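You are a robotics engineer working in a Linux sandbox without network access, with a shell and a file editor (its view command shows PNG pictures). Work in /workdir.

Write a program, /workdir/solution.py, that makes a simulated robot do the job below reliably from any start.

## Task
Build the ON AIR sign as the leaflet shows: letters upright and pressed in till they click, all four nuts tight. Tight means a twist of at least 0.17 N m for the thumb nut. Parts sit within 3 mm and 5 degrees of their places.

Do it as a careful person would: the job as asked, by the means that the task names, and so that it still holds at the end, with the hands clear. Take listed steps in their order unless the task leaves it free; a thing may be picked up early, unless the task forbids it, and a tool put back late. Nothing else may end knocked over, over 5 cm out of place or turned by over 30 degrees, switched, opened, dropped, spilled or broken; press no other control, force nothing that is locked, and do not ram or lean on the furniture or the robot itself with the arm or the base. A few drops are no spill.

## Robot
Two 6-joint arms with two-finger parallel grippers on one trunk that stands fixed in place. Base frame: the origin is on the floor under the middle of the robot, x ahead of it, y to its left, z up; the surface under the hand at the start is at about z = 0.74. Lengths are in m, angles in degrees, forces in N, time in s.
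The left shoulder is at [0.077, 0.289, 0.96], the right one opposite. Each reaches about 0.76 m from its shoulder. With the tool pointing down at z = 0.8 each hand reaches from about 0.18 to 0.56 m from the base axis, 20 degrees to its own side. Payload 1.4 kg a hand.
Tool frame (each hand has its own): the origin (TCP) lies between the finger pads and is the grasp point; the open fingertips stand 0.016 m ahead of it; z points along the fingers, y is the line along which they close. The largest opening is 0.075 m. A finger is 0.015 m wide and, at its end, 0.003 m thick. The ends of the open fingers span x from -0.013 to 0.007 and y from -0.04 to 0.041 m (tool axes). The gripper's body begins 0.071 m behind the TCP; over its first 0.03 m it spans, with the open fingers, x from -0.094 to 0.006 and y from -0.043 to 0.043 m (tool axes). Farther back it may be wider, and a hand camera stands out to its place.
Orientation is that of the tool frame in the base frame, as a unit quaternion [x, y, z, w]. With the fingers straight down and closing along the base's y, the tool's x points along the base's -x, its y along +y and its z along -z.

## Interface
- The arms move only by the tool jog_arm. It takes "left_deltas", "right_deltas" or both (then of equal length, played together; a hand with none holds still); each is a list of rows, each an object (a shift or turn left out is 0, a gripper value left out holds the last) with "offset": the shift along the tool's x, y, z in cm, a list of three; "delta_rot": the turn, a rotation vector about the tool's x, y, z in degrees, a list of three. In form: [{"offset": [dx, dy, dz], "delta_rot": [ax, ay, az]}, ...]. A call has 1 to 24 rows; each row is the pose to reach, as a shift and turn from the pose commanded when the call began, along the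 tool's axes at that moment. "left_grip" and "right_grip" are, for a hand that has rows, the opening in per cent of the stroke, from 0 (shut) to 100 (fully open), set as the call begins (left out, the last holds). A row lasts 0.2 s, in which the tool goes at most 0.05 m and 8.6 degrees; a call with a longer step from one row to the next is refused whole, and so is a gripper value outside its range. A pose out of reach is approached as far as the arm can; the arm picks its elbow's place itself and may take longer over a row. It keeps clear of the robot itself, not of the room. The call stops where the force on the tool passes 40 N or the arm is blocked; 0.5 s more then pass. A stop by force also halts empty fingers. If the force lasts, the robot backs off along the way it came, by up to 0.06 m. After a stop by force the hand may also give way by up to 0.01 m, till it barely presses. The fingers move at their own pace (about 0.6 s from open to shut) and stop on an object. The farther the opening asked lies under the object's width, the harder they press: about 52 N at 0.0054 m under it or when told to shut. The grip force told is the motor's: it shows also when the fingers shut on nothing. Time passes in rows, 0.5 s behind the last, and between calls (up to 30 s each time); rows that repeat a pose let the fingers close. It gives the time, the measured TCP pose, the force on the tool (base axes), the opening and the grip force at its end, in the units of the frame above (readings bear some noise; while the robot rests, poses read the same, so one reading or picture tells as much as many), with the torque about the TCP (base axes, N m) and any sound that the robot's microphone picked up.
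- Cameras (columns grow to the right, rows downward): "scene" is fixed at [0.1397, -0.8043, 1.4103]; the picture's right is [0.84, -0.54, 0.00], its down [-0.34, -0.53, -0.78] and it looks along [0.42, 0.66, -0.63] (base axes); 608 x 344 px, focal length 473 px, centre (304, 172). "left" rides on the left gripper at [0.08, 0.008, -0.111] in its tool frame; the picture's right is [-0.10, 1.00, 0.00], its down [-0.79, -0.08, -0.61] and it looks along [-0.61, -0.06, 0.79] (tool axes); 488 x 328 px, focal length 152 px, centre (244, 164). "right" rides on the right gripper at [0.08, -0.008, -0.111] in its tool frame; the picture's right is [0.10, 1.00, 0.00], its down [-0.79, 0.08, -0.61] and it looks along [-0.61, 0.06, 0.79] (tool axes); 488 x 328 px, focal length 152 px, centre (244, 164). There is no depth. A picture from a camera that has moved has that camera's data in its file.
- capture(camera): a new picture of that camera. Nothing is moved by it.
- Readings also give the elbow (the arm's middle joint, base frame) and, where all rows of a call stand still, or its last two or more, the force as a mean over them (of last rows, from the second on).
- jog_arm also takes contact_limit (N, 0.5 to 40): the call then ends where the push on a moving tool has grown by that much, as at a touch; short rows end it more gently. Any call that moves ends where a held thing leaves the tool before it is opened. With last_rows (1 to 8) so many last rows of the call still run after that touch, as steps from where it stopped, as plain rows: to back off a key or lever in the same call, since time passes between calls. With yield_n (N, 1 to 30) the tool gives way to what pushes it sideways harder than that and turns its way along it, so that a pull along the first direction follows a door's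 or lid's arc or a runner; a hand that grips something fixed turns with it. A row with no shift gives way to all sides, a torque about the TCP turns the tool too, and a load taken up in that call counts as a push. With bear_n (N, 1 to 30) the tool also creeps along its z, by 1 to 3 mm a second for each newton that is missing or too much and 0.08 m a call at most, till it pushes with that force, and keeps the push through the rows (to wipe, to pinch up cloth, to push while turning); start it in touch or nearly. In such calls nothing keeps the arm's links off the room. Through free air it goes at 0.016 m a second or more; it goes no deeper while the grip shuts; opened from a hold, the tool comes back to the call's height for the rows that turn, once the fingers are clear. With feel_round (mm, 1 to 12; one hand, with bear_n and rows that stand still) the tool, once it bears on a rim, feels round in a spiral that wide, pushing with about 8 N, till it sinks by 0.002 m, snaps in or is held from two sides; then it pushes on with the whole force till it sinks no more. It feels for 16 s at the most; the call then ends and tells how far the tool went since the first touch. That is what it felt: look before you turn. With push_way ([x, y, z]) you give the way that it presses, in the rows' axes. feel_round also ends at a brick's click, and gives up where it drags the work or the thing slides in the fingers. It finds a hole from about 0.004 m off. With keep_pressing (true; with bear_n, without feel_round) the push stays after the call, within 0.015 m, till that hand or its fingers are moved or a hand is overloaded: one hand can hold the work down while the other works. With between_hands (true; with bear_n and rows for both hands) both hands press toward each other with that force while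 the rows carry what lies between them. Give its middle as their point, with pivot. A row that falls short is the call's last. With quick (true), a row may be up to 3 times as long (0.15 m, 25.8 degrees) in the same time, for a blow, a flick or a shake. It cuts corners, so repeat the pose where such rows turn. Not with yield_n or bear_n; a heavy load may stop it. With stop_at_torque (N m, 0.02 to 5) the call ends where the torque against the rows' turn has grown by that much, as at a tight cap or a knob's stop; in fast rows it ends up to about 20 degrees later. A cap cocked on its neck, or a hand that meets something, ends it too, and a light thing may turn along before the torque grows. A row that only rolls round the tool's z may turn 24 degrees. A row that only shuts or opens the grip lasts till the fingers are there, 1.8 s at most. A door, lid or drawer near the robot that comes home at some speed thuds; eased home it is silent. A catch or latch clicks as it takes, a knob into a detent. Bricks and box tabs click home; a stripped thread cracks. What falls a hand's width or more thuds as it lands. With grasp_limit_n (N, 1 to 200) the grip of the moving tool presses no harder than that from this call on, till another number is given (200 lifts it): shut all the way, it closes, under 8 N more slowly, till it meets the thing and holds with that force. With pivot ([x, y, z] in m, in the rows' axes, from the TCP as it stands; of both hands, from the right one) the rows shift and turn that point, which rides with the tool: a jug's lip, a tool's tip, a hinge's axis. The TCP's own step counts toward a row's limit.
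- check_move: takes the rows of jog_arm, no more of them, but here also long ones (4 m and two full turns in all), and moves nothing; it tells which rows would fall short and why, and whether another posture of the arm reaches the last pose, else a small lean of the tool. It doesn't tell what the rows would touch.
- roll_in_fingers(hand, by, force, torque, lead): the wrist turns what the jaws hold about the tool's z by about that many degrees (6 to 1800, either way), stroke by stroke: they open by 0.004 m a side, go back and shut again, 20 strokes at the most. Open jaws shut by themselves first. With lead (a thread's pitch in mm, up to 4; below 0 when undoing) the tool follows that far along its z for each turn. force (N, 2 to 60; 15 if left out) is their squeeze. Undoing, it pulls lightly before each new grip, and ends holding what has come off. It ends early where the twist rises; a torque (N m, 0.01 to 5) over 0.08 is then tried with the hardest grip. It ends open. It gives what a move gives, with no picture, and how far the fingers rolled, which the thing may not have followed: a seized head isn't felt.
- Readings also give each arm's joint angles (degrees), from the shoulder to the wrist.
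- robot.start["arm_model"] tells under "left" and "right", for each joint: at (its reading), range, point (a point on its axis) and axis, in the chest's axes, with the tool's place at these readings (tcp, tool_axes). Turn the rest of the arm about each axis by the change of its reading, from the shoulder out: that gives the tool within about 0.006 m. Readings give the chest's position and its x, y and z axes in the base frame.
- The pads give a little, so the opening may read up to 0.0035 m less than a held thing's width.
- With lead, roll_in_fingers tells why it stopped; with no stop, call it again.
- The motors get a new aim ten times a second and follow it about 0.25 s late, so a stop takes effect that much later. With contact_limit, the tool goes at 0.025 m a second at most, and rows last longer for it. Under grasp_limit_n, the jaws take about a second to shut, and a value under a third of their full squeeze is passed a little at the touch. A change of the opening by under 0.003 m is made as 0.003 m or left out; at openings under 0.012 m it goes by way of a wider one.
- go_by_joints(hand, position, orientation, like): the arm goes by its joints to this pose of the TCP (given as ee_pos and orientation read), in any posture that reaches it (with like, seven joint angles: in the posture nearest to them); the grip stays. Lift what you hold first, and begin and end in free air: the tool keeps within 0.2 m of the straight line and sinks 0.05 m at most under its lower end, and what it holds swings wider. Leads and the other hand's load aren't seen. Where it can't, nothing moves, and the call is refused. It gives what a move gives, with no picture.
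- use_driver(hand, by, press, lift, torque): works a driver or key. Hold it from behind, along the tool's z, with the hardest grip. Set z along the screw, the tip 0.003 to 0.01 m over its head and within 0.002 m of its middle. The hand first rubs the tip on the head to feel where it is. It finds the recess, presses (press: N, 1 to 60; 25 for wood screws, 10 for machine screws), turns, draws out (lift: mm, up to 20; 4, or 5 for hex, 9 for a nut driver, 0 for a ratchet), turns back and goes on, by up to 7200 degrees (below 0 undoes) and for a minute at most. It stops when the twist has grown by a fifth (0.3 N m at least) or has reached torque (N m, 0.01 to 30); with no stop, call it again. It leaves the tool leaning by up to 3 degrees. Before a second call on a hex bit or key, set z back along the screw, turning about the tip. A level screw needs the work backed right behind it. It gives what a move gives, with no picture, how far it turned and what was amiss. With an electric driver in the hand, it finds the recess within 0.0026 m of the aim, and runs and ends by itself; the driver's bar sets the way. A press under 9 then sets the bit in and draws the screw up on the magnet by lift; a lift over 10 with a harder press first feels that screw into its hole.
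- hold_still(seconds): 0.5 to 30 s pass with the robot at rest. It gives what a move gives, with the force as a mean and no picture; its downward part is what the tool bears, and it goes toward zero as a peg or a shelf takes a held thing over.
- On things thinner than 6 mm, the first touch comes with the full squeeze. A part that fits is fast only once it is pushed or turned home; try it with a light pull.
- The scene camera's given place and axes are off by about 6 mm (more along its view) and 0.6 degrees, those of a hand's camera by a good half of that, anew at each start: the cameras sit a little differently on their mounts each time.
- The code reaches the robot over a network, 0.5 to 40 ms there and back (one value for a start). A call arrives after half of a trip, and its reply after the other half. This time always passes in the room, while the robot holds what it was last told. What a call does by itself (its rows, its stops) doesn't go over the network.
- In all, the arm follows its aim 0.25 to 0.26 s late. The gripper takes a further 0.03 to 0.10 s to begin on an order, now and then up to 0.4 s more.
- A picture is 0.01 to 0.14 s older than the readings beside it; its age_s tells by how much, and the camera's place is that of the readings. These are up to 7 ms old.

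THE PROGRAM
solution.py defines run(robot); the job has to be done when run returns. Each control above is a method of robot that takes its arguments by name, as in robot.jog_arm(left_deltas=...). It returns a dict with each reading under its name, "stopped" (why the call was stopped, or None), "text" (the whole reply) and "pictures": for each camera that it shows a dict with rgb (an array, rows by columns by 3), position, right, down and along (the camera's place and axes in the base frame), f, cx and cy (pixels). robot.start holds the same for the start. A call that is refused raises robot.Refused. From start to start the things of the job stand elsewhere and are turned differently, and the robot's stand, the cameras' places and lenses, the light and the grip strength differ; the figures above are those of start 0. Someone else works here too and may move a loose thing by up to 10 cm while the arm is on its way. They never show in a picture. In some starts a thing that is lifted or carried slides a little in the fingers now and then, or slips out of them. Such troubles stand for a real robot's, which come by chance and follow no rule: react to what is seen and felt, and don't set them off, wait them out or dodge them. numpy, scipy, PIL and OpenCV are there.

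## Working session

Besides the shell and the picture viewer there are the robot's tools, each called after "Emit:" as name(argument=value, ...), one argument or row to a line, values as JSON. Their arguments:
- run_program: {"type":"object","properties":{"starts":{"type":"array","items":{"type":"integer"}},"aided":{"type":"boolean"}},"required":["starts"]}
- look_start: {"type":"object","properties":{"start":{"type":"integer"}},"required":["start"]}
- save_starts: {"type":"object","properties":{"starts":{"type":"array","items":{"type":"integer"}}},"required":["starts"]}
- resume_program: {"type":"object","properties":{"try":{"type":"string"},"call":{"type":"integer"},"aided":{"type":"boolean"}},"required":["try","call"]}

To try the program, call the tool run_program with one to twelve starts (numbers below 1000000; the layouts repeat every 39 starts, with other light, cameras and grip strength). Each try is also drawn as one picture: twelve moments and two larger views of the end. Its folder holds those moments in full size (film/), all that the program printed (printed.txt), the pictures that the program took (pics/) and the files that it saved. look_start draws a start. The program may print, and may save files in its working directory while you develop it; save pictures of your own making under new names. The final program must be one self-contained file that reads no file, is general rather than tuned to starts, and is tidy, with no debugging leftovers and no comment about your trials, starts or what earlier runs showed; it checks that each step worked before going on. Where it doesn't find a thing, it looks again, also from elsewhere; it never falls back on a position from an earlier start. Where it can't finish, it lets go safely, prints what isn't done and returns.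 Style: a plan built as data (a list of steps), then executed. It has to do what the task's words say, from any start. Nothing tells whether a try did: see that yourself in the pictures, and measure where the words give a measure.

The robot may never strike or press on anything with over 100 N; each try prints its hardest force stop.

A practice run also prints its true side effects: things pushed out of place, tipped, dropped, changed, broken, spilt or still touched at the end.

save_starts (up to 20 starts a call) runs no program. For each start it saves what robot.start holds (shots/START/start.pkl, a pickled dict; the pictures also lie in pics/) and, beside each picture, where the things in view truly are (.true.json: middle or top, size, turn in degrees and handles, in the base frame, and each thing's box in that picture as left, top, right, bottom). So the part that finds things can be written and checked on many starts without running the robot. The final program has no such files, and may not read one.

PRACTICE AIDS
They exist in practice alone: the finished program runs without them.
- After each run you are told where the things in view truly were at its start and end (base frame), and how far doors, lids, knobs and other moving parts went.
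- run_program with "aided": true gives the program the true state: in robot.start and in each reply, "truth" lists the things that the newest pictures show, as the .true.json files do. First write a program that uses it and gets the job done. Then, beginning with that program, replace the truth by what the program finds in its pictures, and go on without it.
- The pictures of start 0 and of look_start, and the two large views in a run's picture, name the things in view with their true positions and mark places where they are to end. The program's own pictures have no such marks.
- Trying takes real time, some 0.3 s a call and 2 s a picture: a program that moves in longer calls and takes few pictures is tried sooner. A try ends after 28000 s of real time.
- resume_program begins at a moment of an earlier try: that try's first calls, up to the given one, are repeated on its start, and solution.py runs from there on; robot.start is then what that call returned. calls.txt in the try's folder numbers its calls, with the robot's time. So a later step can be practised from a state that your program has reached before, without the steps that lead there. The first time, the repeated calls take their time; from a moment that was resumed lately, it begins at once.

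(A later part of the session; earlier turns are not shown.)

```bash
cd /workdir && cat src/d_bench.py src/e_route.py
```

```text
# ---------------------------------------------------------------------------------------------
# What is known of the table, kept up to date from the pictures
# ---------------------------------------------------------------------------------------------

def shape_of(kind):
    """The corners of a box round a part."""
    if kind in RINGS:
        ring = RINGS[kind]
        return box_corners((-ring.radius, -ring.radius, 0), (ring.radius, ring.radius, ring.height))
    return COVER if kind == "cover" else TILE * (1, 1, 1.35)


def radius_of(kind):
    return RINGS[kind].radius if kind in RINGS else norm(TILE[-1, :2])


BACKDROP = box_corners((0, -1, 0), (0.3, 1, 0.5))


@dataclass(eq=False)
class Part:
    """A part, the sharpness of the view that told its pose, how often it was seen, whether it may not stand
    upright on the table, and whether its way up is unknown. A fitted part's pose is in the case's frame."""
    kind: str
    pose: np.ndarray
    sharpness: float = 0.0
    sightings: int = 1
    astray: bool = False
    doubtful: bool = False

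    @property
    def middle(self):
        return carry(self.pose, shape_of(self.kind).mean(axis=0))


class Bench:
    """`stand` is the pose on the table under the standing cover's middle, `slid` how far the cover has been slid
    along its stand and `moved` how far the stand has been pulled across from its `home`. `missing` tells where rings
    were lost, and `decoys` what has looked like a ring but was none."""

    def __init__(self, arms):
        self.calibration = Calibration(arms)
        self.case = self.case_before_cover = None
        self.stand = self.home = None
        self.slid, self.moved = np.zeros(3), np.zeros(3)
        self.leaflet = None
        self.cover_in_stand, self.cover_handled = True, False
        self.cover = None
        self.loose = []
        self.fitted = []
        self.missing = collections.defaultdict(list)
        self.decoys = collections.defaultdict(list)
        self.surveyed = False
        self.unpressed = False
        self.bare = None
        self.depth = 0.0

    @property
    def letters(self):
        return [part.kind for part in self.fitted if part.kind in POCKETS]

    @property
    def rack(self):
        """The pose of the stand itself."""
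        return shift(*-self.slid) @ self.stand

    def fitted_at(self, kind, seat):
        return next((part for part in self.fitted if part.kind == kind and flat_gap(part.pose, seat) < 0.01), None)

    def fixtures(self, but=None):
        """Case, studs, fitted parts and stand, each as a pose and the corners of a box."""
        things = [(self.case, CASE)] + [(self.case @ shift(*xy), STUD) for xy in STUDS]
        things += [(self.case @ part.pose, shape_of(part.kind)) for part in self.fitted if part is not but]
        if self.cover is not None and but != "cover":
            things.append((self.case @ self.cover, COVER))
        return things + [(self.rack, piece) for piece in STAND_PIECES if self.stand is not None]

    def shift_cover(self, slid, moved):
        self.stand, self.slid, self.moved = shift(*slid - self.slid + moved - self.moved) @ self.stand, slid, moved

    def veils(self):
        """The corners of the cover while it is in its stand."""
        return [carry(self.stand @ COVER_IN_STAND, COVER)] if self.cover_in_stand and self.stand is not None else []

    def obstacles(self, but=None):
        if self.case is None:
            return []
        things = self.fixtures(but) + [(part.pose, shape_of(part.kind)) for part in self.loose if part is not but]
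        if self.cover_in_stand and self.stand is not None and but != "cover":
            things.append((self.stand @ COVER_IN_STAND, COVER + 0.004 * np.sign(COVER)))
        things += [(self.leaflet, LEAFLET)] * (self.leaflet is not None)
        return things + [(shift(self.depth + 0.04, 0, TABLE) @ turn(Y, 30), BACKDROP)]

    def room_at(self, spots, but=None):
        """How far spots on the table (x and y) lie from the nearest thing."""
        things = [carry(pose, surface_points(corners, 0.01))[:, :2] for pose, corners in self.obstacles(but)[:-1]]
        return np.minimum(spatial.KDTree(np.vstack(things)).query(spots)[0], self.depth + 0.05 - spots[..., 0])

    def level_at(self, spots):
        """The height of what a ring would come to rest on at spots (x and y)."""
        tops = [(self.rack, STAND_BAR), (self.case, CASE)]
        tops += [(self.case @ part.pose, TILE * (1, 1, 1.15)) for part in self.fitted if part.kind in POCKETS]
        level = np.full(spots.shape[:-1], TABLE)
        for pose, corners in tops + ([] if self.cover is None else [(self.case @ self.cover, COVER)]):
            over = (np.abs((spots - pose[:2, 3]) @ pose[:2, :2]) < corners[-1, :2]).all(axis=-1)
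            level[over] = pose[2, 3] + corners[-1, 2]
        return level

    def see_case(self, arm, view, hiding=(), cover=None):
        """Fits the case where a view shows enough of it, and returns its pose as that view has it."""
        cover = self.case @ self.cover if cover is None and self.cover is not None else cover
        covered = cover is not None
        others = list(hiding) + [carry(self.case @ part.pose, shape_of(part.kind))
                                 for part in self.fitted if part.kind in RINGS]
        others += [carry(cover, strip) for strip in BORDER if covered] + self.veils()
        doubt = self.calibration.doubt(arm, view) * 4 + spread((0.002, 0.002, 3e-4), (0.05, 0.05, 0.5))
        reaches = (12, 8, 5, 3, 2, 1.5) if doubt[:3, :3].trace() > 0.008 ** 2 else (5, 3, 2, 1.5)
        fit = fit_case(view, self.calibration.case, doubt, self.letters, others, reaches, covered)
        if fit.seen.sum() < 24 or view.sharpness(place_of(fit.pose)) < 0.15:
            return None
        if min(fit.share(), fit.share(slice(1, None)) if fit.seen[1:].sum() >= 12 else 1) < (0.5 if covered else 0.65):
            doubt = doubt + spread((0.006, 0.006, 0), (0, 0, 2))
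            steps = np.vstack([np.zeros(3), circle(0.004, 0, 4), circle(0.012, 0, 4)])
            fit = max((fit_case(view, self.calibration.case @ shift(*by), doubt, self.letters, others,
                                (12, 8, 5, 3, 2, 1.5), covered) for by in steps), key=lambda fit: fit.agreed.sum())
            if fit.share() < 0.8:
                fit = find_case(view, 0.1, self.letters) if fit.seen[1:].sum() > 24 else None
            if fit is None:
                return None
        stayed, slid = self.calibration.surprise(arm, view, fit)
        if stayed > 5.5:
            moved = norm(carry(fit.pose, CASE) - carry(self.calibration.case, CASE)).max()
            slight = moved < 0.015 and fit.share() > 0.85
            if slid > 7 or (fit.agreed[1:].sum() < 20 and not slight):
                return None
            self.calibration.loosen_case(*(0.006, 1.5) if slight else (0.05, 20, fit.pose))
        pose = self.calibration.update(arm, view, fit)
        self.case = self.calibration.case
        return pose

    def see_parts(self, view, forget=True):
        """Notes the loose parts in a view, and may forget those that it plainly does not show."""
        shapes = [carry(*thing) for thing in self.fixtures()] + [carry(self.leaflet @ shift(z=0.04), LEAFLET[:4])]
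        clear = view.hiding(shapes)
        found = find_tiles(view, [letter for letter in POCKETS if letter not in self.letters], clear)
        tiles = found + [(part.kind, part.pose) for part in self.loose if part.kind in POCKETS and
                         part.kind not in dict(found)]
        clear_of_tiles = view.hiding(shapes + [carry(pose, TILE) for _, pose in tiles])
        wanted = [kind for kind in RINGS if sum(part.kind == kind for part in self.fitted) < len(STUDS)]
        unseen = list(self.loose)
        for kind in wanted:
            found += find_rings(view, kind, clear_of_tiles, [part.pose for part in unseen if part.kind == kind and
                                                             part.sightings > 1 and not part.astray])
        for kind, pose in found:
            sharpness = view.sharpness(place_of(pose))
            twins = [part for part in unseen if part.kind == kind and flat_gap(part.pose, pose) < 0.016]
            if not twins:
                fallen = self.surveyed and kind in RINGS
                self.loose.append(Part(kind, pose, sharpness, astray=fallen, doubtful=fallen))
                continue
            part = min(twins, key=lambda twin: flat_gap(twin.pose, pose))
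            unseen.remove(part)
            part.sightings += 1
            if (sharpness > 0.7 * part.sharpness or sharpness > 0.5) and not part.astray:
                part.pose, part.sharpness = pose, sharpness
        clear = view.hiding(shapes + self.veils())
        for part in [part for part in unseen if forget and not (part.astray and part.sightings > 1)]:
            plain = view.sees(view.project(carry(part.pose, shape_of(part.kind))), clear, 8).all()
            if plain and view.sharpness(place_of(part.pose)) > min(0.4, max(0.27, part.sharpness)):
                part.sightings = min(part.sightings - 1, 1) if view.sharpness(place_of(part.pose)) < 0.6 else 0
        self.loose = [part for part in self.loose if part.sightings > 0]
        self.depth = max([self.depth] + [part.pose[0, 3] for part in self.loose if part.sightings > 1])

    def see_all_parts(self, views):
        """Notes the loose parts in a round of views. Known ones that none of them shows are no longer sure,
        and unsure ones beyond the number in the kit are struck out."""
        self.loose = [part for part in self.loose if not part.doubtful]
        known = [part for part in self.loose if not part.astray]
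        for part in known:
            part.sightings = min(part.sightings, 2)
        for view in views:
            self.see_parts(view)
        for part in known:
            part.sightings = max(part.sightings - 1, 1)
        for part in sorted(self.loose, key=lambda part: part.sightings):
            rivals = [other for other in self.loose if other.kind == part.kind and other.sightings > part.sightings]
            count = len(rivals) + sum(other.kind == part.kind for other in self.fitted)
            if rivals if part.kind in POCKETS else part.sightings == 1 and count >= len(STUDS):
                self.loose.remove(part)

    def see_studs(self, looks):
        """Notes the rings on the studs that most of these views, each with its case, show."""
        kind, height = ("sleeve", CASE_TOP) if self.cover is None else ("nut", THREAD_START)
        for stud, place in enumerate(STUDS):
            votes = [ring_on_stud(kind, stud, *look) for look in looks]
            if votes.count(True) > 2 * votes.count(False) + 1 and not self.fitted_at(kind, shift(*place)):
                self.fitted.append(Part(kind, shift(*place, height)))

    def see_stray_tiles(self, views):
        """Notes the tiles that are missing from the table and that these views show elsewhere."""
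        sure = [part.kind for part in self.loose if part.sightings > 1] + self.letters
        strays = {}
        for view in views:
            for kind, pose in find_tiles(view, [letter for letter in POCKETS if letter not in sure],
                                         view.gripper, True):
                stray = Part(kind, pose, view.sharpness(place_of(pose)), 2, astray=True, doubtful=True)
                strays.setdefault(kind, []).append(stray)
        strays = [max(parts, key=lambda part: part.sharpness) for parts in strays.values()]
        strays = [part for part in strays if part.pose[2, 3] > TABLE + 0.008]
        self.loose = [part for part in self.loose if part.kind not in [stray.kind for stray in strays]] + strays

    def ring_spots(self, views, kind):
        """These views with masks of what is known, and the other places in them that look like a ring of a kind."""
        rings = [(part.kind, part.pose) for part in self.loose if not part.doubtful]
        rings += [(part.kind, self.case @ part.pose) for part in self.fitted if part.kind in RINGS]
        shapes = [carry(pose, shape_of(other)) for other, pose in rings]
        shapes += [carry(self.case @ shift(*xy), STUD * (2, 2, 1)) for xy in STUDS]
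        shapes += [carry(self.rack, piece) for piece in STAND_PIECES]
        shapes += [carry(self.leaflet @ shift(z=0.04), LEAFLET[:4])]
        looks = [(view, view.hiding(shapes)) for view in views]
        right, left = self.bare[:, Y].min() - 0.02, self.bare[:, Y].max() + 0.02
        spots = stray_spots(looks, kind, self.level_at)
        return looks, [(spot, score) for spot, score in spots if right < spot[Y] < left]

    def at_stud(self, point):
        return norm(carry(inverse(self.case), point)[:2] - STUDS).min() < 0.011

    def see_stray_ring(self, views, kind):
        """If a ring of a kind is missing, notes what in these views is likeliest to be it."""
        def likelihood(spot, score):
            way = min((norm(spot[:2] - place) for place in self.missing[kind]), default=0)
            fooled = sum(weight for decoy, weight in self.decoys[kind] if norm((spot - decoy)[:2]) < 0.018)
            return score - min(3 * way, 0.5) - fooled

        guesses = [(part.middle, 0.9) for part in self.loose if part.kind == kind and part.doubtful]
        self.loose = [part for part in self.loose if part.kind != kind or not part.doubtful]
        if sum(part.kind == kind for part in self.loose + self.fitted) >= len(STUDS):
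            return
        (looks, spots), strays = self.ring_spots(views, kind), []
        for spot, score in sorted(guesses + spots, key=lambda pair: -likelihood(*pair))[:6]:
            plain = [view for view, hidden in looks if view.sees(view.project(spot), hidden, 3)]
            pose, unexplained = see_tumbled(sorted(plain, key=lambda view: -view.sharpness(spot))[:2],
                                            kind, spot, self.level_at)
            stray = Part(kind, pose, sightings=2, astray=True, doubtful=True)
            if pose is not None and not self.at_stud(stray.middle):
                strays.append((likelihood(spot, score) - unexplained, stray))
        if strays:
            self.loose.append(max(strays, key=lambda pair: pair[0])[1])

    def fit_stand(self, views, pose):
        """Moves the stand from a pose until its cover fits these views. Returns how many marks agree, and the pose.
        Once handled, the cover may lean and tip in its slots."""
        covariance, agreed, reaches = spread((0.012, 3e-4, 0.006), (0.2, 2, 0.1)), 0, (5, 3, 2, 1.5)
        play = spread(3e-4, 0.05)
        if self.cover_handled:
            play, reaches = spread((3e-4, 0.002, 3e-4), (2, 0.05, 0.7)), (12, 8) + reaches
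        for view in views:
            hiding = [carry(self.case, CASE), carry(shift(*-self.slid) @ pose, STAND)]
            fit = fit_cover(view, COVER, pose @ COVER_IN_STAND, covariance + play, hiding, reaches)
            if fit.agreed.sum() >= 15 and fit.share() > 0.4:
                pose = shift(*place_of(fit.pose)[:2], TABLE) @ turn(Z, yaw_of(fit.pose))
                covariance = inverse(inverse(covariance) + 0.1 * fit.information)
                agreed += fit.agreed.sum()
        return agreed, pose

    def see_stand(self, views):
        """Finds the cover in its stand where it was or, with several views, anywhere. Tells whether it did."""
        starts = [self.stand, find_stand(views) if len(views) > 1 else None]
        agreed, pose = max((self.fit_stand(views, start) for start in starts if start is not None),
                           key=lambda fit: fit[0], default=(0, None))
        if agreed >= 25:
            self.stand, self.depth = pose, max(self.depth, carry(pose, COVER)[:, 0].max())
        return agreed >= 25

    def see_rack(self, view):
        """Finds the stand itself, which the cover may have dragged along."""
        others = [carry(self.case, CASE)] + self.veils()
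        others += [] if self.cover is None else [carry(self.case @ self.cover, COVER)]
        rack, lengthwise = find_rack(view, self.rack, others, 0.012 if self.cover_in_stand else 0.04), self.stand[:3, X]
        if self.cover_in_stand:
            self.slid = lengthwise * (place_of(self.stand - rack) @ lengthwise)
        else:
            self.stand, self.slid = rack, np.zeros(3)

    def see_table(self, views):
        """Maps where these views show bare table."""
        plans = [Plan(view, TABLE, 0.005) for view in views]
        bare = np.zeros(plans[0].seen.shape, bool)
        for plan in plans:
            rgb = plan.draw(plan.view.rgb)
            bare |= plan.seen & (rgb.min(axis=2) > 0.62) & (np.ptp(rgb, axis=2) < 0.1)
        room = ndimage.distance_transform_edt(np.pad(bare, 1))[1:-1, 1:-1] * plans[0].cell
        self.bare = plans[0].low + 4 * plans[0].cell * np.argwhere(room[::4, ::4] > 0.04)


# ---------------------------------------------------------------------------------------------
# Keeping the arms clear of things, and choosing how to hold a part
# ---------------------------------------------------------------------------------------------

def finger_balls():
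    """Balls (x, y, z, radius) over a finger, with y counted outward from its gripping face."""
    balls = []
    for z, back, thickness in ((17, -4, 3), (9, -11, 3.6), (1, -18, 5), (-8, -26, 7.5), (-18, -35, 10),
                               (-30, -47, 15), (-42, -64, 20), (-55, -87, 22)):
        for x in np.linspace(back, 6, min(int((6 - back) / 9) + 2, 8)):
            balls += [(x, y, z, 1.5 + 0.05 * (17 - z)) for y in (0, thickness)]
    return np.array(balls) / 1000


FINGER_BALLS = finger_balls()
HAND_BALLS = np.array([(x, y, z, 12) for x in (-88, -66, -44, -22, 0) for y in (-36, -12, 12, 36) for z in (-76, -94)] +
                      [(-44, 0, z, 36) for z in (-115, -140, -166)] +
                      [(10, 0, -125, 16), (35, 0, -122, 16), (58, 0, -120, 16), (85, 0, -117, 27)]) / 1000
HULL_BALLS = np.array([(-15, 0, -20, 45), (-44, 0, -86, 65), (-44, 0, -150, 42),
                       (20, 0, -122, 30), (85, 0, -117, 42)]) / 1000
FINGER_FACE = FINGER_BALLS[FINGER_BALLS[:, 1] == 0, :3]
LIMB_RADIUS = 0.04
FINGER_SKIM, LEAST_LIFT = 0.003, 0.0035
SLAB = box_corners((-0.2, -0.45, 0.80), (0.17, 0.45, 0.865))


def arm_balls(arm, joints, opening):
    """Balls over the fingers, the hand and the links at each of several postures, as centres and radii."""
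    tool = arm.true_pose(joints)
    ideal, links = forward(arm.side, joints)
    shoulder, elbow, pitch, yaw = np.moveaxis(carry(tool @ inverse(ideal), links), 1, 0)
    motor = np.cross(pitch - yaw, turn(Z, -arm.side * joints[:, 0])[:, :3, 1])
    hand = np.vstack([np.c_[on_finger(FINGER_BALLS[:, :3], sign, opening), FINGER_BALLS[:, 3]]
                      for sign in (-1, 1)] + [HAND_BALLS])
    limbs = [yaw - 0.55 * motor] + [pitch + share * (elbow - pitch) for share in (0, 0.2, 0.4, 0.6, 0.8, 1)]
    centres = np.concatenate([carry(tool, hand[:, :3]), np.stack(limbs, axis=1)], axis=1)
    return centres, np.r_[hand[:, 3], np.full(len(limbs), LIMB_RADIUS)], np.linspace(shoulder, elbow, 6, axis=1)


def clearance(arm, joints, opening, obstacles, other, other_joints, load=None):
    """The least gap at each posture between the arm (with the points of its load, in the tool frame) and
    the table, the obstacles and the rest of the robot. Gaps over 0.02 m are not told apart."""
    centres, radii, upper_arm = arm_balls(arm, joints, opening)
    limbs, bulky = radii == LIMB_RADIUS, (radii > 0.015) & (radii < LIMB_RADIUS)
    other_centres = arm_balls(other, other_joints[None], 0)[0]
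    hull, neighbour = (np.concatenate([carry(each.true_pose(postures), HULL_BALLS[:, :3]), balls[:, limbs]], axis=1)
                       for each, postures, balls in ((arm, joints, centres),
                                                     (other, other_joints[None], other_centres)))
    sizes = np.r_[HULL_BALLS[:, 3], radii[limbs]]
    to_other = (norm(hull[:, :, None] - neighbour) - sizes[:, None] - sizes).min(axis=(1, 2)) - 0.01
    to_itself = (norm(centres[:, bulky, None] - upper_arm[:, None]).min(axis=2) - radii[bulky]).min(axis=1) - 0.05
    gaps = np.minimum(to_other, to_itself)
    centres[:, radii < 0.01, 2] += FINGER_SKIM
    if load is not None:
        centres = np.concatenate([centres, carry(arm.true_pose(joints), load)], axis=1)
        radii = np.r_[radii, np.zeros(len(load))]
    lowest = centres[..., 2] - radii
    gaps = np.minimum(gaps, lowest.min(axis=1) - TABLE).clip(max=0.02)

    def keep_off(corners, rows, columns, local):
        outside = np.maximum(corners[0] - local, local - corners[-1])
        np.minimum.at(gaps, rows, norm(outside.clip(0)) + outside.max(axis=1).clip(max=0) - radii[columns])

    for pose, corners in obstacles:
        low, high = carry(pose, corners).min(axis=0) - 0.02, carry(pose, corners).max(axis=0) + 0.02
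        rows, columns = np.nonzero((lowest < high[2]) & (centres[..., 0] + radii > low[0]) &
                                   (centres[..., 0] - radii < high[0]))
        keep_off(corners, rows, columns, carry(inverse(pose), centres[rows, columns]))
    as_read = carry(forward(arm.side, joints)[0] @ inverse(arm.true_pose(joints)), centres)
    rows, columns = np.nonzero(as_read[..., 0] - radii < SLAB[-1, 0] + 0.02)
    keep_off(SLAB, rows, columns, as_read[rows, columns])
    return gaps


def route(arm, goal, gaps_at):
    """The lowest clear way to a posture: up, across and down. None if there is none."""
    best, best_margin = None, -0.008
    clear = arm.tool[2, 3] + 0.02 * (gaps_at(arm.joints[None])[0] < 0.006)
    for level in TABLE + np.array([0.045, 0.065, 0.085, 0.11, 0.135, 0.16, 0.19, 0.22]):
        up, down = arm.way_up(arm.joints, max(level, clear)), arm.way_up(goal, level)[::-1]
        across = np.linspace(up[-1], down[0], 2 + int(np.abs(down[0] - up[-1]).max() / 1.5))
        path = np.vstack([up, across, down])
        places = place_of(forward(arm.side, path)[0])
        gaps, gone = gaps_at(path), np.r_[0, np.cumsum(norm(np.diff(places, axis=0)))]
        wanted = np.minimum(gaps[0] + 0.2 * (gone - 0.04).clip(0), gaps[-1] + 0.2 * (gone[-1] - gone - 0.04).clip(0))
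        margin = (gaps - (wanted - 0.002).clip(max=0.016)).min()
        if margin > best_margin + 0.001:
            best, best_margin = np.vstack([up[2::2], up[-1], down[0], down[::-2][::-1]]), margin
        if margin >= 0:
            break
    return best


@dataclass(frozen=True, eq=False)
class Hold:
    """A way to hold a part: the tool's pose in the part's frame, the part's width between the fingers,
    the tool's pitch, and the height of the fingertips above the part's foot."""
    pose: np.ndarray
    width: float
    pitch: float
    lift: float


PITCHES = (0, -5, 5, -10, 10, -17, 17, -25, 25, -33, 33, -40, 40, 46, 49)


def holds_of(kind):
    """The holds on a part that stands upright, or on a block of the stand."""
    lift, holds = {"sleeve": 0.006, "nut": LEAST_LIFT, "block": 0.012}.get(kind, 0.0075), []
    if kind in RINGS:
        sides = [(0, 2 * RINGS[kind].radius)]
    elif kind == "block":
        sides = [(90, 0.024), (270, 0.024)]
    else:
        sides = [(0, 0.052), (180, 0.052), (90, 0.042), (270, 0.042)]
    for (yaw, width), pitch in itertools.product(sides, PITCHES):
        pose = turn(Z, yaw) @ turn(Y, -pitch) @ DOWN @ shift(z=-0.011)
        holds.append(Hold(shift(z=lift - carry(pose, FINGER_FACE)[:, 2].min()) @ pose, width, pitch, lift))
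    return holds


def holds_on_stray(kind, pose):
    """The holds on a part that has fallen into a pose. A ring is taken from above with the fingers closing level."""
    if kind not in RINGS:
        return holds_of(kind)
    ring, axis = RINGS[kind], pose[:3, Z]
    sides = [(yaw, 2 * ring.radius, ring.waist) for yaw in range(0, 360, 15 if abs(axis[Z]) > 0.95 else 180)]
    sides += [(yaw, ring.height, 0) for yaw in (90, 270) if abs(axis[Z]) < 0.3]
    holds = []
    for (yaw, width, low), hold in itertools.product(sides, holds_of(kind)):
        x, y, _ = carry(pose, (0, 0, (low + ring.height) / 2))
        heading = yaw + np.degrees(np.arctan2(axis[Y], axis[X]))
        foot = shift(x, y, ring.lowest(pose) + LEAST_LIFT - hold.lift) @ turn(Z, heading)
        holds.append(Hold(inverse(pose) @ foot @ hold.pose, width, hold.pitch, LEAST_LIFT))
    return holds


def tumble_of(kind, poses):
    """How far parts are from upright; a sleeve may stand on either end."""
    lean = lean_of(poses)
    return np.minimum(lean, 180 - lean) if kind == "sleeve" else lean


def unrest(kind, poses):
    """The cost of letting parts go in these poses: high unless they come to stand upright, infinite where they would
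    topple."""
    tumble = tumble_of(kind, poses)
    tilt = np.abs(wrapped(tumble, 90))
    return np.where(tilt < 16, (tumble - wrapped(tumble, 90)) / 5 + tilt / 4, np.inf)


def presses():
    """Tool poses that put the lowest point of the shut fingertips at the origin."""
    heading, tilt, roll = np.array(list(itertools.product(range(-90, 91, 10), range(0, 66, 7), range(-135, 136, 15)))).T
    poses = (turn(Z, heading) @ turn(Y, -tilt) @ turn(Z, roll) @ DOWN)[(tilt > 0) | (heading == 0)]
    tips = carry(poses, FINGER_FACE[:5])
    weights = special.softmax(-tips[..., 2:] / 0.001, axis=1)
    poses[:, :3, 3] = -(tips * weights).sum(axis=1)
    return poses


PRESSES = presses()
PRESS_TILTS = 180 - lean_of(PRESSES)
SHUT_TIPS = box_corners((-0.004, -0.003, 0.016), (0.006, 0.003, 0.017))
SWEEP_GAP = 0.006


def drag_poses(kind, inward):
    """Sets of tool poses from a part's foot, each with their costs. The shut fingertips rest among the tubes of a tile,
    if need be a little `inward` of its middle, at the risk of tipping it. They would slide on a ring, so their flat
    side stands beside it, just off the table."""
    if kind in POCKETS:
        inward = inward[:2] / norm(inward[:2])
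        return [(shift(*nearer * inward, TUBE_HEIGHT) @ PRESSES, PRESS_TILTS / 30 + risk)
                for nearer, risk in ((0, 0), (0.006, 4), (0.012, 18))]
    heading, tilt, roll = np.array(list(itertools.product(range(-90, 91, 5), range(35, 61, 5), (-90, 90)))).T
    beside = shift(-0.006 - SWEEP_GAP - RINGS[kind].radius, 0, -0.006)
    tools = turn(Z, heading) @ turn(Y, -tilt) @ turn(Z, roll) @ DOWN @ beside
    tools[:, Z, 3] -= carry(tools, SHUT_TIPS)[..., Z].min(axis=1)
    return [(shift(z=lift) @ tools, 500 * (lift - 0.004)) for lift in (0.004, 0.007)]


def twins_of(kind):
    """The turns that leave a part looking the same."""
    return turn(Z, np.arange(0, 360, 15 if kind in RINGS else 180 if kind in SAME_UPSIDE_DOWN else 360))
```

```bash
cd /workdir && cat src/c_arm.py src/b_vision2.py
```

```text
# ---------------------------------------------------------------------------------------------
# An arm: its true pose, and moves that allow for the friction in its joints
# ---------------------------------------------------------------------------------------------

# How an arm differs from its readings: the joints' offsets, their give per N m of the arm's own weight,
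# the slack in the base joint, and the misplacement of the arm's foot and of the tool.
OFFSET, GIVE, SLACK, FOOT, TOOL = slice(0, 6), slice(6, 12), 12, slice(13, 19), slice(19, 25)
FAULT_MEAN = np.r_[np.zeros(6), 0, 0.08, 0.05, 0.7, 1.7, 0, 0.1, 0.01, 0, -0.004, 0, -1.0, 0, np.zeros(6)]
FAULT_SIGMA = np.r_[1, 1, 1, 2.5, 1.5, 2.5, 1e-3, 0.06, 0.06, 0.4, 0.7, 1e-3, 0.06,
                    0.008, 0.008, 0.008, 0.7, 1.0, 0.1, 4e-4, 4e-4, 4e-4, 0.2, 0.2, 0.2]
LAG = np.array([0.11, 0.7, 0.45, 0.38, 0.18, 0.22])
STIFFNESS = np.radians([80.0, 80, 80, 10, 10, 10])
MOST_GIVE = 9.3
TOUCH_FORCE, FRICTION_FORCE, BUMP_FORCE = 2.2, 7.0, 11.0
GIVE_PER_NEWTON = 0.00011
AIM_SCATTER = 0.00085
ROW_SHIFT, ROW_TURN, ROWS = 0.044, 7.5, 24
OVERREACH, STRETCHED_ELBOW = 3, 24
SMALL_PART = circle(0.015, 0.01, 4)


class Setback(Exception):
    """Something went wrong that a fresh try may mend."""


class Arm:
    def __init__(self, robot, name):
        self.robot, self.name, self.side = robot, name, SIDES[name]
        self.fault = FAULT_MEAN.copy()
        self.mount = camera_mount(self.side)
        self.lead = np.zeros(6)
        self.slack = 0.0
        self.load = None
        self.heard_click = False
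        self.note(robot.start)

    def hear(self, reply):
        self.heard_click |= any(sound in reply.get("text", "").partition("heard:")[2] for sound in ("snap", "click"))
        return reply

    def note(self, reply):
        """Takes in the readings of a reply."""
        reading = frame(Rotation.from_quat(reply[self.name + "_orientation"]).as_matrix(), reply[self.name + "_ee_pos"])
        joints = backward(self.side, reading)
        self.joints = joints if np.isfinite(joints).all() else np.delete(reply[self.name + "_joint angles"], 2)
        self.opening = reply[self.name + "_gripper_width"]
        self.clamping = reply[self.name + "_grip_force"] > 3 and self.opening > 0.001
        self.force = np.array(reply.get(self.name + "_mean force", reply[self.name + "_wrist_force"]))
        self.twist = reply[self.name + "_ft_torque"][Z]
        self.reply = self.hear(reply)
        return reply

    def true_pose(self, joints, fault=None, slack=None):
        """Where the tool is when the joints read so."""
        fault = self.fault if fault is None else fault
        bent = joints + fault[OFFSET] + fault[GIVE] * gravity_load(self.side, joints)
        bent[..., 0] -= fault[SLACK] * (self.slack if slack is None else slack)
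        foot = shift(*foot_of(self.side))
        misplaced = foot @ small_motion(fault[FOOT]) @ inverse(foot)
        return misplaced @ forward(self.side, bent)[0] @ small_motion(fault[TOOL])

    @property
    def tool(self):
        return self.true_pose(self.joints)

    def joints_for(self, tool, slack=0.0):
        """The readings at which the tool truly has a pose (or each of several)."""
        foot = shift(*foot_of(self.side))
        ideal = foot @ inverse(foot @ small_motion(self.fault[FOOT])) @ tool @ inverse(small_motion(self.fault[TOOL]))
        bent = backward(self.side, ideal)
        joints = bent - self.fault[OFFSET]
        for _ in range(2):
            joints = bent - self.fault[OFFSET] - self.fault[GIVE] * gravity_load(self.side, joints)
        joints[..., 0] += self.fault[SLACK] * slack
        return joints

    def joints_near(self, tool):
        """The readings for a tool pose, which is drawn in a little if it lies just beyond the arm's reach."""
        inward = (foot_of(self.side) - place_of(tool)) * (1, 1, 0)
        pulls = np.array([shift(*pull * inward / norm(inward)) for pull in np.arange(0, 0.013, 0.001)])
        choices = self.joints_for(pulls @ tool, self.slack)
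        return choices[np.argmax(choices[:, 2] > STRETCHED_ELBOW)]

    def jacobian(self):
        """The tool's shift and turn (base axes, radians) per radian of each joint."""
        poses = forward(self.side, self.joints + np.vstack([np.zeros(6), 0.01 * np.eye(6)]))[0]
        turns = Rotation.from_matrix(poses[1:, :3, :3] @ poses[0, :3, :3].T).as_rotvec()
        return np.c_[place_of(poses[1:]) - place_of(poses[0]), turns].T / np.radians(0.01)

    def send(self, aims, opening=None, pace=1.0, rest=1, **options):
        """Moves the joints' aims through these values; tells whether they were all reached."""
        aim, rows = self.joints + self.lead, []
        if not len(aims) or not np.isfinite(aims).all():
            raise Setback("a place is out of reach")
        for target in aims:
            start = rows[-1] if rows else aim
            probe = forward(self.side, np.linspace(start, target, 9))[0]
            steps = as_step(inverse(probe[:-1]) @ probe[1:])
            count = 8 * max(norm(steps[:, :3]).max() / ROW_SHIFT, norm(steps[:, 3:]).max() / ROW_TURN) / pace
            rows += list(np.linspace(start, target, int(count) + 2)[1:])
        rows += [rows[-1]] * rest
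        if opening is not None:
            options[self.name + "_grip"] = float(np.clip(100 * opening / STROKE, 0, 100))
        for first in range(0, len(rows), ROWS):
            batch = np.array(rows[first:first + ROWS])
            steps = as_step(inverse(forward(self.side, aim)[0]) @ forward(self.side, batch)[0])
            options[self.name + "_deltas"] = [{"offset": list(100 * s[:3]), "delta_rot": list(s[3:])} for s in steps]
            reply = self.note(self.robot.jog_arm(**options))
            if reply["stopped"] or "out of reach" in reply["text"]:
                self.lead = np.zeros(6)
                return False
            aim = batch[-1]
        self.lead = aim - self.joints
        return True

    def follow(self, path, trust=1.0, **options):
        """Moves the joints through these readings, each aim leading by what its joint will lag. `trust` is the
        share of the remaining error that is put down to bias, and so is allowed for from now on."""
        last, lead, aims = self.joints, self.lead, []
        for joints in np.clip(path, JOINT_LOW + 1, JOINT_HIGH - 1):
            moves = np.abs(joints - last) > 0.012
            lead = np.where(moves, np.sign(joints - last) * LAG, lead)
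            self.slack = np.clip(self.slack + (joints[0] - last[0]) / 0.1, -1, 1) if moves[0] else self.slack
            aims += [last + lead] * bool(not aims and moves.any()) + [np.where(moves, joints, last) + lead]
            last = np.where(moves, joints, last)
        done = self.send(aims, **options)
        self.slack = np.clip(self.slack + (self.joints[0] - last[0]) / 0.1, -1, 1)
        weight = COVER_WEIGHT if self.load and self.load.kind == "cover" else 0
        if done and abs(self.force[2] + weight) < TOUCH_FORCE and norm(self.force[:2]) < FRICTION_FORCE:
            self.lead += trust * (lead.clip(-LAG, LAG) - self.lead)
        return done

    def line(self, goal, start=None, spacing=0.012):
        """The readings along the straight way to a tool pose."""
        start = self.tool if start is None else start
        step = as_step(inverse(start) @ goal)
        count = 1 + int(max(norm(step[:3]) / spacing, norm(step[3:]) / 6))
        return self.joints_for(between(start, goal, count), self.slack)

    def glide(self, goal, **options):
        path = self.line(goal)
        if joint_room(path).min() < -OVERREACH:
            raise Setback("a place is out of reach")
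        return self.follow(path, **options)

    def way_up(self, joints, level):
        """The postures from one straight up to a level, drawn in toward the arm's foot as far as its reach demands."""
        tool = self.true_pose(joints)
        inward = (foot_of(self.side) - place_of(tool))[:2]
        for pull in np.arange(0, 0.2, 0.01) if tool[2, 3] < level else ():
            path = self.line(shift(*(pull * inward / norm(inward)), level - tool[2, 3]) @ tool, tool)
            if strain(path[-1]) < np.inf and joint_room(path).min() > 0:
                return np.vstack([joints, path])
        return joints[None]

    def rise(self, height):
        if height > 0:
            self.follow(self.way_up(self.joints, self.tool[2, 3] + height))

    def miss(self, goal, points=SMALL_PART):
        """How far these points on the tool lie from where a goal has them: sideways, and up or down."""
        errors = carry(self.tool, points) - carry(goal, points)
        return np.array([norm(errors[:, :2]).max(), abs(errors[:, 2].mean())])

    def grip(self, opening, force=200):
        """Opens or shuts the fingers where they are."""
        self.send([self.joints + self.lead], opening, rest=0, grasp_limit_n=force)

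    def holds_load(self):
        return max(0.001, self.load.width - 0.006) < self.opening < self.load.width + 0.003

    def give_under(self, force, point):
        """How far beyond the joints their aims must lie for the tool to push so at a point."""
        wrench = np.r_[force, np.cross(point - place_of(self.tool), force)]
        return self.jacobian().T @ wrench / STIFFNESS

    def picture(self):
        picture = self.hear(self.robot.capture(camera=self.name))["pictures"][self.name]
        return View(picture, self.tool @ self.mount, self.tool, self.opening, self.joints, self.slack)

    def aim_view(self, view):
        """Gives a view of this arm the pose that the calibration now tells."""
        view.tool = self.true_pose(view.joints, slack=view.slack)
        view.camera = view.tool @ self.mount
        return view

    def learn_mount(self, views):
        """Finds the camera's true place on the hand from the fingers in its pictures."""
        covariance = spread(0.003, 0.3)
        for view in views + views[:1]:
            fit = fit_fingers(self.aim_view(view), covariance + spread(3e-4, 0.01))
            if fit.agreed.min() >= 8:
                self.mount = inverse(fit.pose) @ view.camera
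                covariance = inverse(inverse(covariance) + fit.information)


class Descent:
    """A way down to a tool pose. It rocks the tool slightly about some of its points, so that shoulder,
    elbow and wrist all keep moving: a joint that barely moves sticks, and spoils the landing."""
    HOP = 0.014
    ROCKS = np.linspace(-2.5, 2.5, 21)

    def __init__(self, arm, goal, points=SMALL_PART):
        self.arm, self.goal, self.points, self.doubt = arm, goal, points, 6.0
        joints = arm.joints_near(goal)
        self.heading = turn(Z, -arm.side * joints[0])
        slopes = np.array([arm.joints_near(shift(*step) @ goal) - joints for step in -1e-4 * np.eye(3)]) / 1e-4
        top, hop, bottom = (arm.joints_for(self.pose(height, self.ROCKS)) for height in (0.021, self.HOP, -0.013))
        margins = (np.abs(hop - joints)[:, 1:4] / (AIM_SCATTER * norm(slopes.T)[1:4])).min(axis=1)
        merits = np.where(np.minimum(joint_room(top), joint_room(bottom)) > 1, margins.clip(max=5), -9)
        self.rock = self.ROCKS[np.argmax(merits - 0.5 * np.abs(self.ROCKS) - np.minimum(strain(hop), 9))]

    def pose(self, height, rock):
        pivot = shift(*carry(self.goal, self.points).mean(axis=0)) @ self.heading
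        return shift(z=height) @ pivot @ turn(Y, rock * height / self.HOP) @ inverse(pivot) @ self.goal

    def go(self, height, trust=0.0, **options):
        joints = self.arm.joints_near(self.pose(height, self.rock))
        if joint_room(joints) < -OVERREACH or not self.arm.follow([joints], trust, **options):
            raise Setback("the arm was stopped on its way down")

    @property
    def borne(self):
        return self.arm.force[2] > TOUCH_FORCE

    @property
    def height(self):
        """How far above the goal the tool is, allowing for its give under a push."""
        rise = carry(self.arm.tool, self.points) - carry(self.goal, self.points)
        return rise[:, 2].mean() + GIVE_PER_NEWTON * self.arm.force[2]

    def alight(self, tolerance, height=0.0):
        """Hops down to a height until it is met, sideways and vertically; tells whether it was."""
        for attempt in range(8):
            trust = self.doubt / (self.doubt + 1)
            self.doubt = trust + 0.08
            self.go(height + self.HOP)
            self.go(height, trust, pace=0.15, rest=2)
            if norm(self.arm.force[:2]) > max(BUMP_FORCE, 2 * self.arm.force[2]):
                raise Setback("the arm is held back on its way down")
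            miss = self.arm.miss(self.pose(height, self.rock), self.points)
            if (miss < np.array(tolerance) * (1 + 0.15 * attempt)).all():
                return True
            if self.borne and self.height > height + 0.004:
                break
        return False

    def lean(self):
        """Pushes straight down a little: a far-stretched arm is too soft to feel a touch otherwise."""
        push = self.arm.give_under(np.array([0, 0, -TOUCH_FORCE]), carry(self.arm.tool, self.points).mean(axis=0))
        self.arm.send([self.arm.joints + self.arm.lead + push], pace=0.15, rest=2)

    def sink(self, heights, enough):
        """Goes down through some heights until something bears the tool or it is low enough; returns its height."""
        for height in heights:
            self.go(height, pace=0.08, rest=2)
            if not self.borne and self.height > max(height + 0.003, enough):
                self.lean()
            if self.borne or self.height < enough:
                break
        return self.height

    def touch(self, tolerance, enough=-1.0):
        """Goes down until something bears the tool or a height is passed; returns the height reached."""
        if self.alight((tolerance, 0.004), 0.006) or not self.borne:
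            if self.sink((-0.005, -0.009, -0.013), enough) >= enough and not self.borne:
                raise Setback("nothing was felt where something should be")
        return self.height


class Calibration:
    """A Kalman filter over both arms' faults and the case's x, y and yaw, fed with views of the case."""
    JITTER = spread(3e-4, 0.07)

    def __init__(self, arms):
        self.arms = arms
        self.state = np.r_[np.tile(FAULT_MEAN, len(arms)), np.zeros(3)]
        self.covariance = np.diag(np.r_[np.tile(FAULT_SIGMA, len(arms)), 1, 1, 100] ** 2)
        self.probes = np.r_[np.tile(FAULT_SIGMA, len(arms)), 1e-3, 1e-3, 0.1] * 0.01

    @staticmethod
    def case_at(state):
        return shift(*state[-3:-1], TABLE) @ turn(Z, state[-1])

    @property
    def case(self):
        return self.case_at(self.state)

    def fault_of(self, arm, state):
        return state[:-3].reshape(len(self.arms), -1)[self.arms.index(arm)]

    def loosen_case(self, distance, degrees, pose=None):
        """Allows for the case having been moved, to about a pose if one is given."""
        self.covariance[-3:, -3:] += np.diag([distance, distance, degrees]) ** 2
        if pose is not None:
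            self.state[-3:] = *place_of(pose)[:2], yaw_of(pose)

    def predict(self, arm, view, state):
        """The case in the tool's frame, its slopes by the state, and its scatter from the arm's jitter."""
        def seen(at):
            return inverse(arm.true_pose(view.joints, self.fault_of(arm, at), view.slack)) @ self.case_at(at)

        case = seen(state)
        probed = np.array([seen(state + probe) for probe in np.diag(self.probes)])
        slopes = as_step(inverse(case) @ probed).T / self.probes
        lever = as_step(inverse(case) @ np.array([small_motion(step) for step in 1e-4 * np.eye(6)]) @ case).T / 1e-4
        return case, slopes, lever @ self.JITTER @ lever.T

    def doubt(self, arm, view):
        """The covariance of the case's pose in a view."""
        _, slopes, jitter = self.predict(arm, view, self.state)
        return slopes @ self.covariance @ slopes.T + jitter

    def surprise(self, arm, view, fit):
        """By how many standard deviations a fit is off: if the case has stayed put, and if it has slid."""
        error = as_step(inverse(self.case) @ fit.pose)
        scatter = self.doubt(arm, view) + 2 * inverse(fit.information + 1e-3 * np.eye(6))
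        return [np.sqrt(error @ np.linalg.solve(scatter + slide, error))
                for slide in (0, spread((0.1, 0.1, 0), (0, 0, 30)))]

    def update(self, arm, view, fit):
        """Learns from the case as fitted in a view, and brings the view's pose up to date."""
        measured, state = inverse(view.tool) @ fit.pose, self.state
        for _ in range(3):
            case, slopes, jitter = self.predict(arm, view, state)
            scatter = slopes @ self.covariance @ slopes.T + jitter + 2 * inverse(fit.information + 1e-3 * np.eye(6))
            gain = self.covariance @ slopes.T @ inverse(scatter)
            state = self.state + gain @ (as_step(inverse(case) @ measured) + slopes @ (state - self.state))
        self.state, self.covariance = state, self.covariance - gain @ scatter @ gain.T
        for each in self.arms:
            each.fault = self.fault_of(each, state)
        return arm.aim_view(view).tool @ measured


# ---------------------------------------------------------------------------------------------
# Rings that have fallen, and may lie anywhere and any way up
# ---------------------------------------------------------------------------------------------

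class Patch:
    """What a view shows round a point, redrawn as if it were seen straight on."""
    CELLS = np.stack(stencil(0.024, 0.001), axis=-1)
    DIRECTIONS = circle(1, 0, 60)[:, :2]

    def __init__(self, view, point, blur):
        self.eye, self.distance = place_of(view.camera), norm(point - place_of(view.camera))
        self.axes = facing_along(point - self.eye)
        pixels = view.project(point + self.CELLS @ self.axes[:, :2].T)
        seen = view.sees(pixels, view.gripper) & (norm(self.CELLS) < 0.021 + 2 * blur)
        self.cells = self.CELLS[seen]
        self.rgb = ndimage.gaussian_filter(view.sample(view.rgb, pixels), (1000 * blur,) * 2 + (0,))[seen]
        self.rgb -= self.rgb.mean(axis=0)
        self.reaches = (self.DIRECTIONS @ self.cells.T).astype(np.float32)
        self.sectors = special.softmax(self.cells @ circle(400, 0, 10)[:, :2].T, axis=1)
        self.blur = np.hypot(blur, 0.6 * self.distance / view.focus)

    def project(self, points):
        local = (points - self.eye) @ self.axes
        return local[:, :2] / local[:, 2:] * self.distance

    def depth(self, points):
        """How deep each cell lies within the outline of a convex thing."""
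        extents = (self.DIRECTIONS @ self.project(points).T).max(axis=1, keepdims=True)
        return (extents.astype(np.float32) - self.reaches).min(axis=0)

    def layers(self, ring, pose):
        """How much each cell shows of a ring's bore, its flat faces, its shadow, each strip of its wall and
        each sector of the ground."""
        eye, blur = carry(inverse(pose), self.eye)[Z], self.blur
        face = wall = shadow = 0
        for radius, low, high in ring.drums[::1 if eye > ring.waist else -1]:
            ends = [carry(pose, circle(radius, z)) for z in (low, high)]
            depth = self.depth(np.vstack(ends))
            body = special.ndtr(depth / blur)
            top = special.ndtr(self.depth(ends[int(eye > low)]) / blur) * (not low < eye < high)
            face, wall = face * (1 - body) + top, wall * (1 - body) + body - top
            shadow = np.maximum(shadow, special.ndtr(depth / 0.005))
        bore = face * special.ndtr(self.depth(carry(pose, circle(ring.bore, ring.height * (eye > 0)))) / blur)
        foot, head = self.project(carry(pose, [(0, 0, 0), (0, 0, ring.height)]))
        across = (self.cells - foot) @ ((head - foot)[::-1] * (1, -1)) / (norm(head - foot) + 1e-9) / ring.radius
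        strips = special.softmax(-(across[:, None] - np.linspace(-0.9, 0.9, 7)) ** 2 / 0.06, axis=1)
        ground = 1 - face - wall
        sheen = (face - bore)[:, None] * (self.cells - head) / ring.radius
        return np.c_[bore, face - bore, 0.3 * sheen, 0.2 * shadow * ground,
                     wall[:, None] * strips, ground[:, None] * self.sectors]

    def explain(self, layers, values):
        """The weights of layers that best explain some values of the cells."""
        return np.linalg.solve(layers.T @ layers + 0.3 * np.eye(layers.shape[1]), layers.T @ values)

    def unexplained(self, layers):
        return self.rgb - layers @ self.explain(layers, self.rgb)


def fit_tumbled(patches, ring, start, sigma):
    """Shifts and tilts a ring until it explains some patches, of which all but the first may be a little off.
    `start` is the pose of its middle. Returns the share of the contrast left unexplained, and the new such pose."""
    def pose_at(step):
        return shift(*step[:3]) @ start @ small_motion(np.r_[0, 0, 0, step[3:], 0])

    def layers_at(patch, step):
        return patch.layers(ring, pose_at(step) @ shift(z=-ring.height / 2))

    prior = np.diag(np.r_[sigma, np.full(3 * len(patches) - 3, 0.002)] ** -2)
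    shares = [np.c_[np.eye(5), np.kron(unit[1:], np.eye(5, 3))] for unit in np.eye(len(patches))]
    state, probes = np.zeros(len(prior)), np.array([2e-4, 2e-4, 2e-4, 1, 1])
    for _ in range(5):
        information, pull = prior.copy(), -prior @ state
        for patch, share in zip(patches, shares):
            layers = layers_at(patch, share @ state)
            colours, error = patch.explain(layers, patch.rgb), patch.unexplained(layers).ravel()
            slopes = np.array([(layers_at(patch, share @ state + step) - layers) @ colours for step in np.diag(probes)])
            slopes = share.T @ ((slopes - layers @ patch.explain(layers, slopes)).reshape(5, -1) / probes[:, None])
            weighted = slopes / (error ** 2 + 4 * error.var() + 1e-4) / 6
            information, pull = information + weighted @ slopes.T, pull + weighted @ error
        state = state + np.linalg.solve(information, pull)
    left = [patch.unexplained(layers_at(patch, share @ state)).var() / patch.unexplained(patch.sectors).var()
            for patch, share in zip(patches, shares)]
    return np.exp(np.log(left).mean()), pose_at(state[:5])


def see_tumbled(views, kind, point, level_at, likely_axis=(0, 0, 0)):
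    """The pose of a ring whose middle is near a point, and the share of the contrast that it leaves unexplained.
    A ring that leans is thought less likely than one that stands or lies. The first view counts most."""
    ring, level = RINGS[kind], level_at(point[None, :2])[0]
    views = [view for view in views if view.sees(view.project(point), view.gripper, 6)]
    if not views:
        return None, 1.0

    def rested(middle):
        sight = place_of(middle) - place_of(views[0].camera)
        return shift(*(sight * (level - ring.lowest(middle @ shift(z=-ring.height / 2))) / sight[2])) @ middle

    leans = range(0, 181 if ring.waist else 91, 45)
    guesses = [(lean, shift(*point) @ turn(Z, yaw) @ turn(Y, lean)) for lean in leans
               for yaw in range(0, 360, 45 if lean % 180 else 360)]
    for blur in (0.0015, 0.0):
        patches, fits = [Patch(view, place_of(guesses[0][1]), blur) for view in views], []
        for lean, middle in guesses:
            sigma = (0.006, 0.006, 0.001, 20 if lean % 180 else 1, 20 if lean % 90 else 1)
            unexplained, middle = fit_tumbled(patches, ring, rested(middle), sigma)
            fits.append((unexplained * (1.4 if lean % 90 else 1) * (0.6 if middle[:3, 2] @ likely_axis > 0.8 else 1),
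                         lean, middle))
        fits.sort(key=lambda fit: fit[0])
        guesses = [fit[1:] for fit in fits[:8]]
    return rested(fits[0][2]) @ shift(z=-ring.height / 2), fits[0][0]


def stray_spots(looks, kind, level_at):
    """The places that look like a ring of a kind, each with how much it does. Each look is a view and the mask
    of the known things in it; `level_at` tells the height of what a ring would rest on."""
    low, high = (TABLE_EDGE, -0.68), (0.8, 0.68)

    def mean_map(height, measure):
        votes, weights = 0, 1e-9
        for view, hidden in looks:
            plan = Plan(view, lambda spots: level_at(spots) + height, 0.002, low, high)
            drop, distance = view.camera[2, 3] - plan.points[..., 2], norm(plan.points - place_of(view.camera))
            weight = view.sees(plan.pixels, hidden) * drop ** 2 / distance ** 4
            votes, weights = votes + weight * measure(plan.draw(view.rgb)), weights + weight
        return (votes / weights).astype(np.float32), weights

    def brassy(rgb):
        vivid = np.ptp(rgb, axis=2) > np.minimum(0.45 * rgb.max(axis=2), 0.25).clip(0.12)
        return vivid & (np.abs(hue_of(rgb) - 43) < 16)

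    def steely(rgb):
        light = rgb.max(axis=2)
        usual = cv2.medianBlur((100 * light).clip(0, 255).astype(np.uint8), 21) / 100
        return (np.abs(light - usual) / 0.15).clip(max=1) * (np.ptp(rgb, axis=2) < 0.3 * light) * (light > 0.28)

    def pale(rgb):
        return (2 * rgb.min(axis=2) - rgb.max(axis=2)).clip(0)

    alike, radius = mean_map(0.01, brassy if kind == "nut" else steely)[0], np.hypot(*stencil(0.026, 0.002))
    rim = np.abs(radius - 0.021) < 0.005
    around = np.sort([mean_under(alike, rim & (stencil(0.026, 0.002, yaw)[0] > 0.9 * radius))
                      for yaw in range(0, 360, 30)], axis=0)
    score = cv2.GaussianBlur(mean_under(alike, radius < 0.009) - around[-4:].mean(axis=0), (0, 0), 1)
    if kind == "sleeve":
        tops, weights = mean_map(RINGS[kind].height, pale)
        bored = cv2.erode(tops, (np.abs(radius - 0.0062) < 0.001).astype(np.uint8)) - tops
        score = np.maximum(score, 0.8 * np.tanh(bored / 0.15) * (weights > 3))
    found = peaks(score, 0.15, 8, 60)
    spots = np.array(low) + 0.002 * found
    return list(zip(np.c_[spots, level_at(spots) + 0.01], score[tuple(found.T)]))
```

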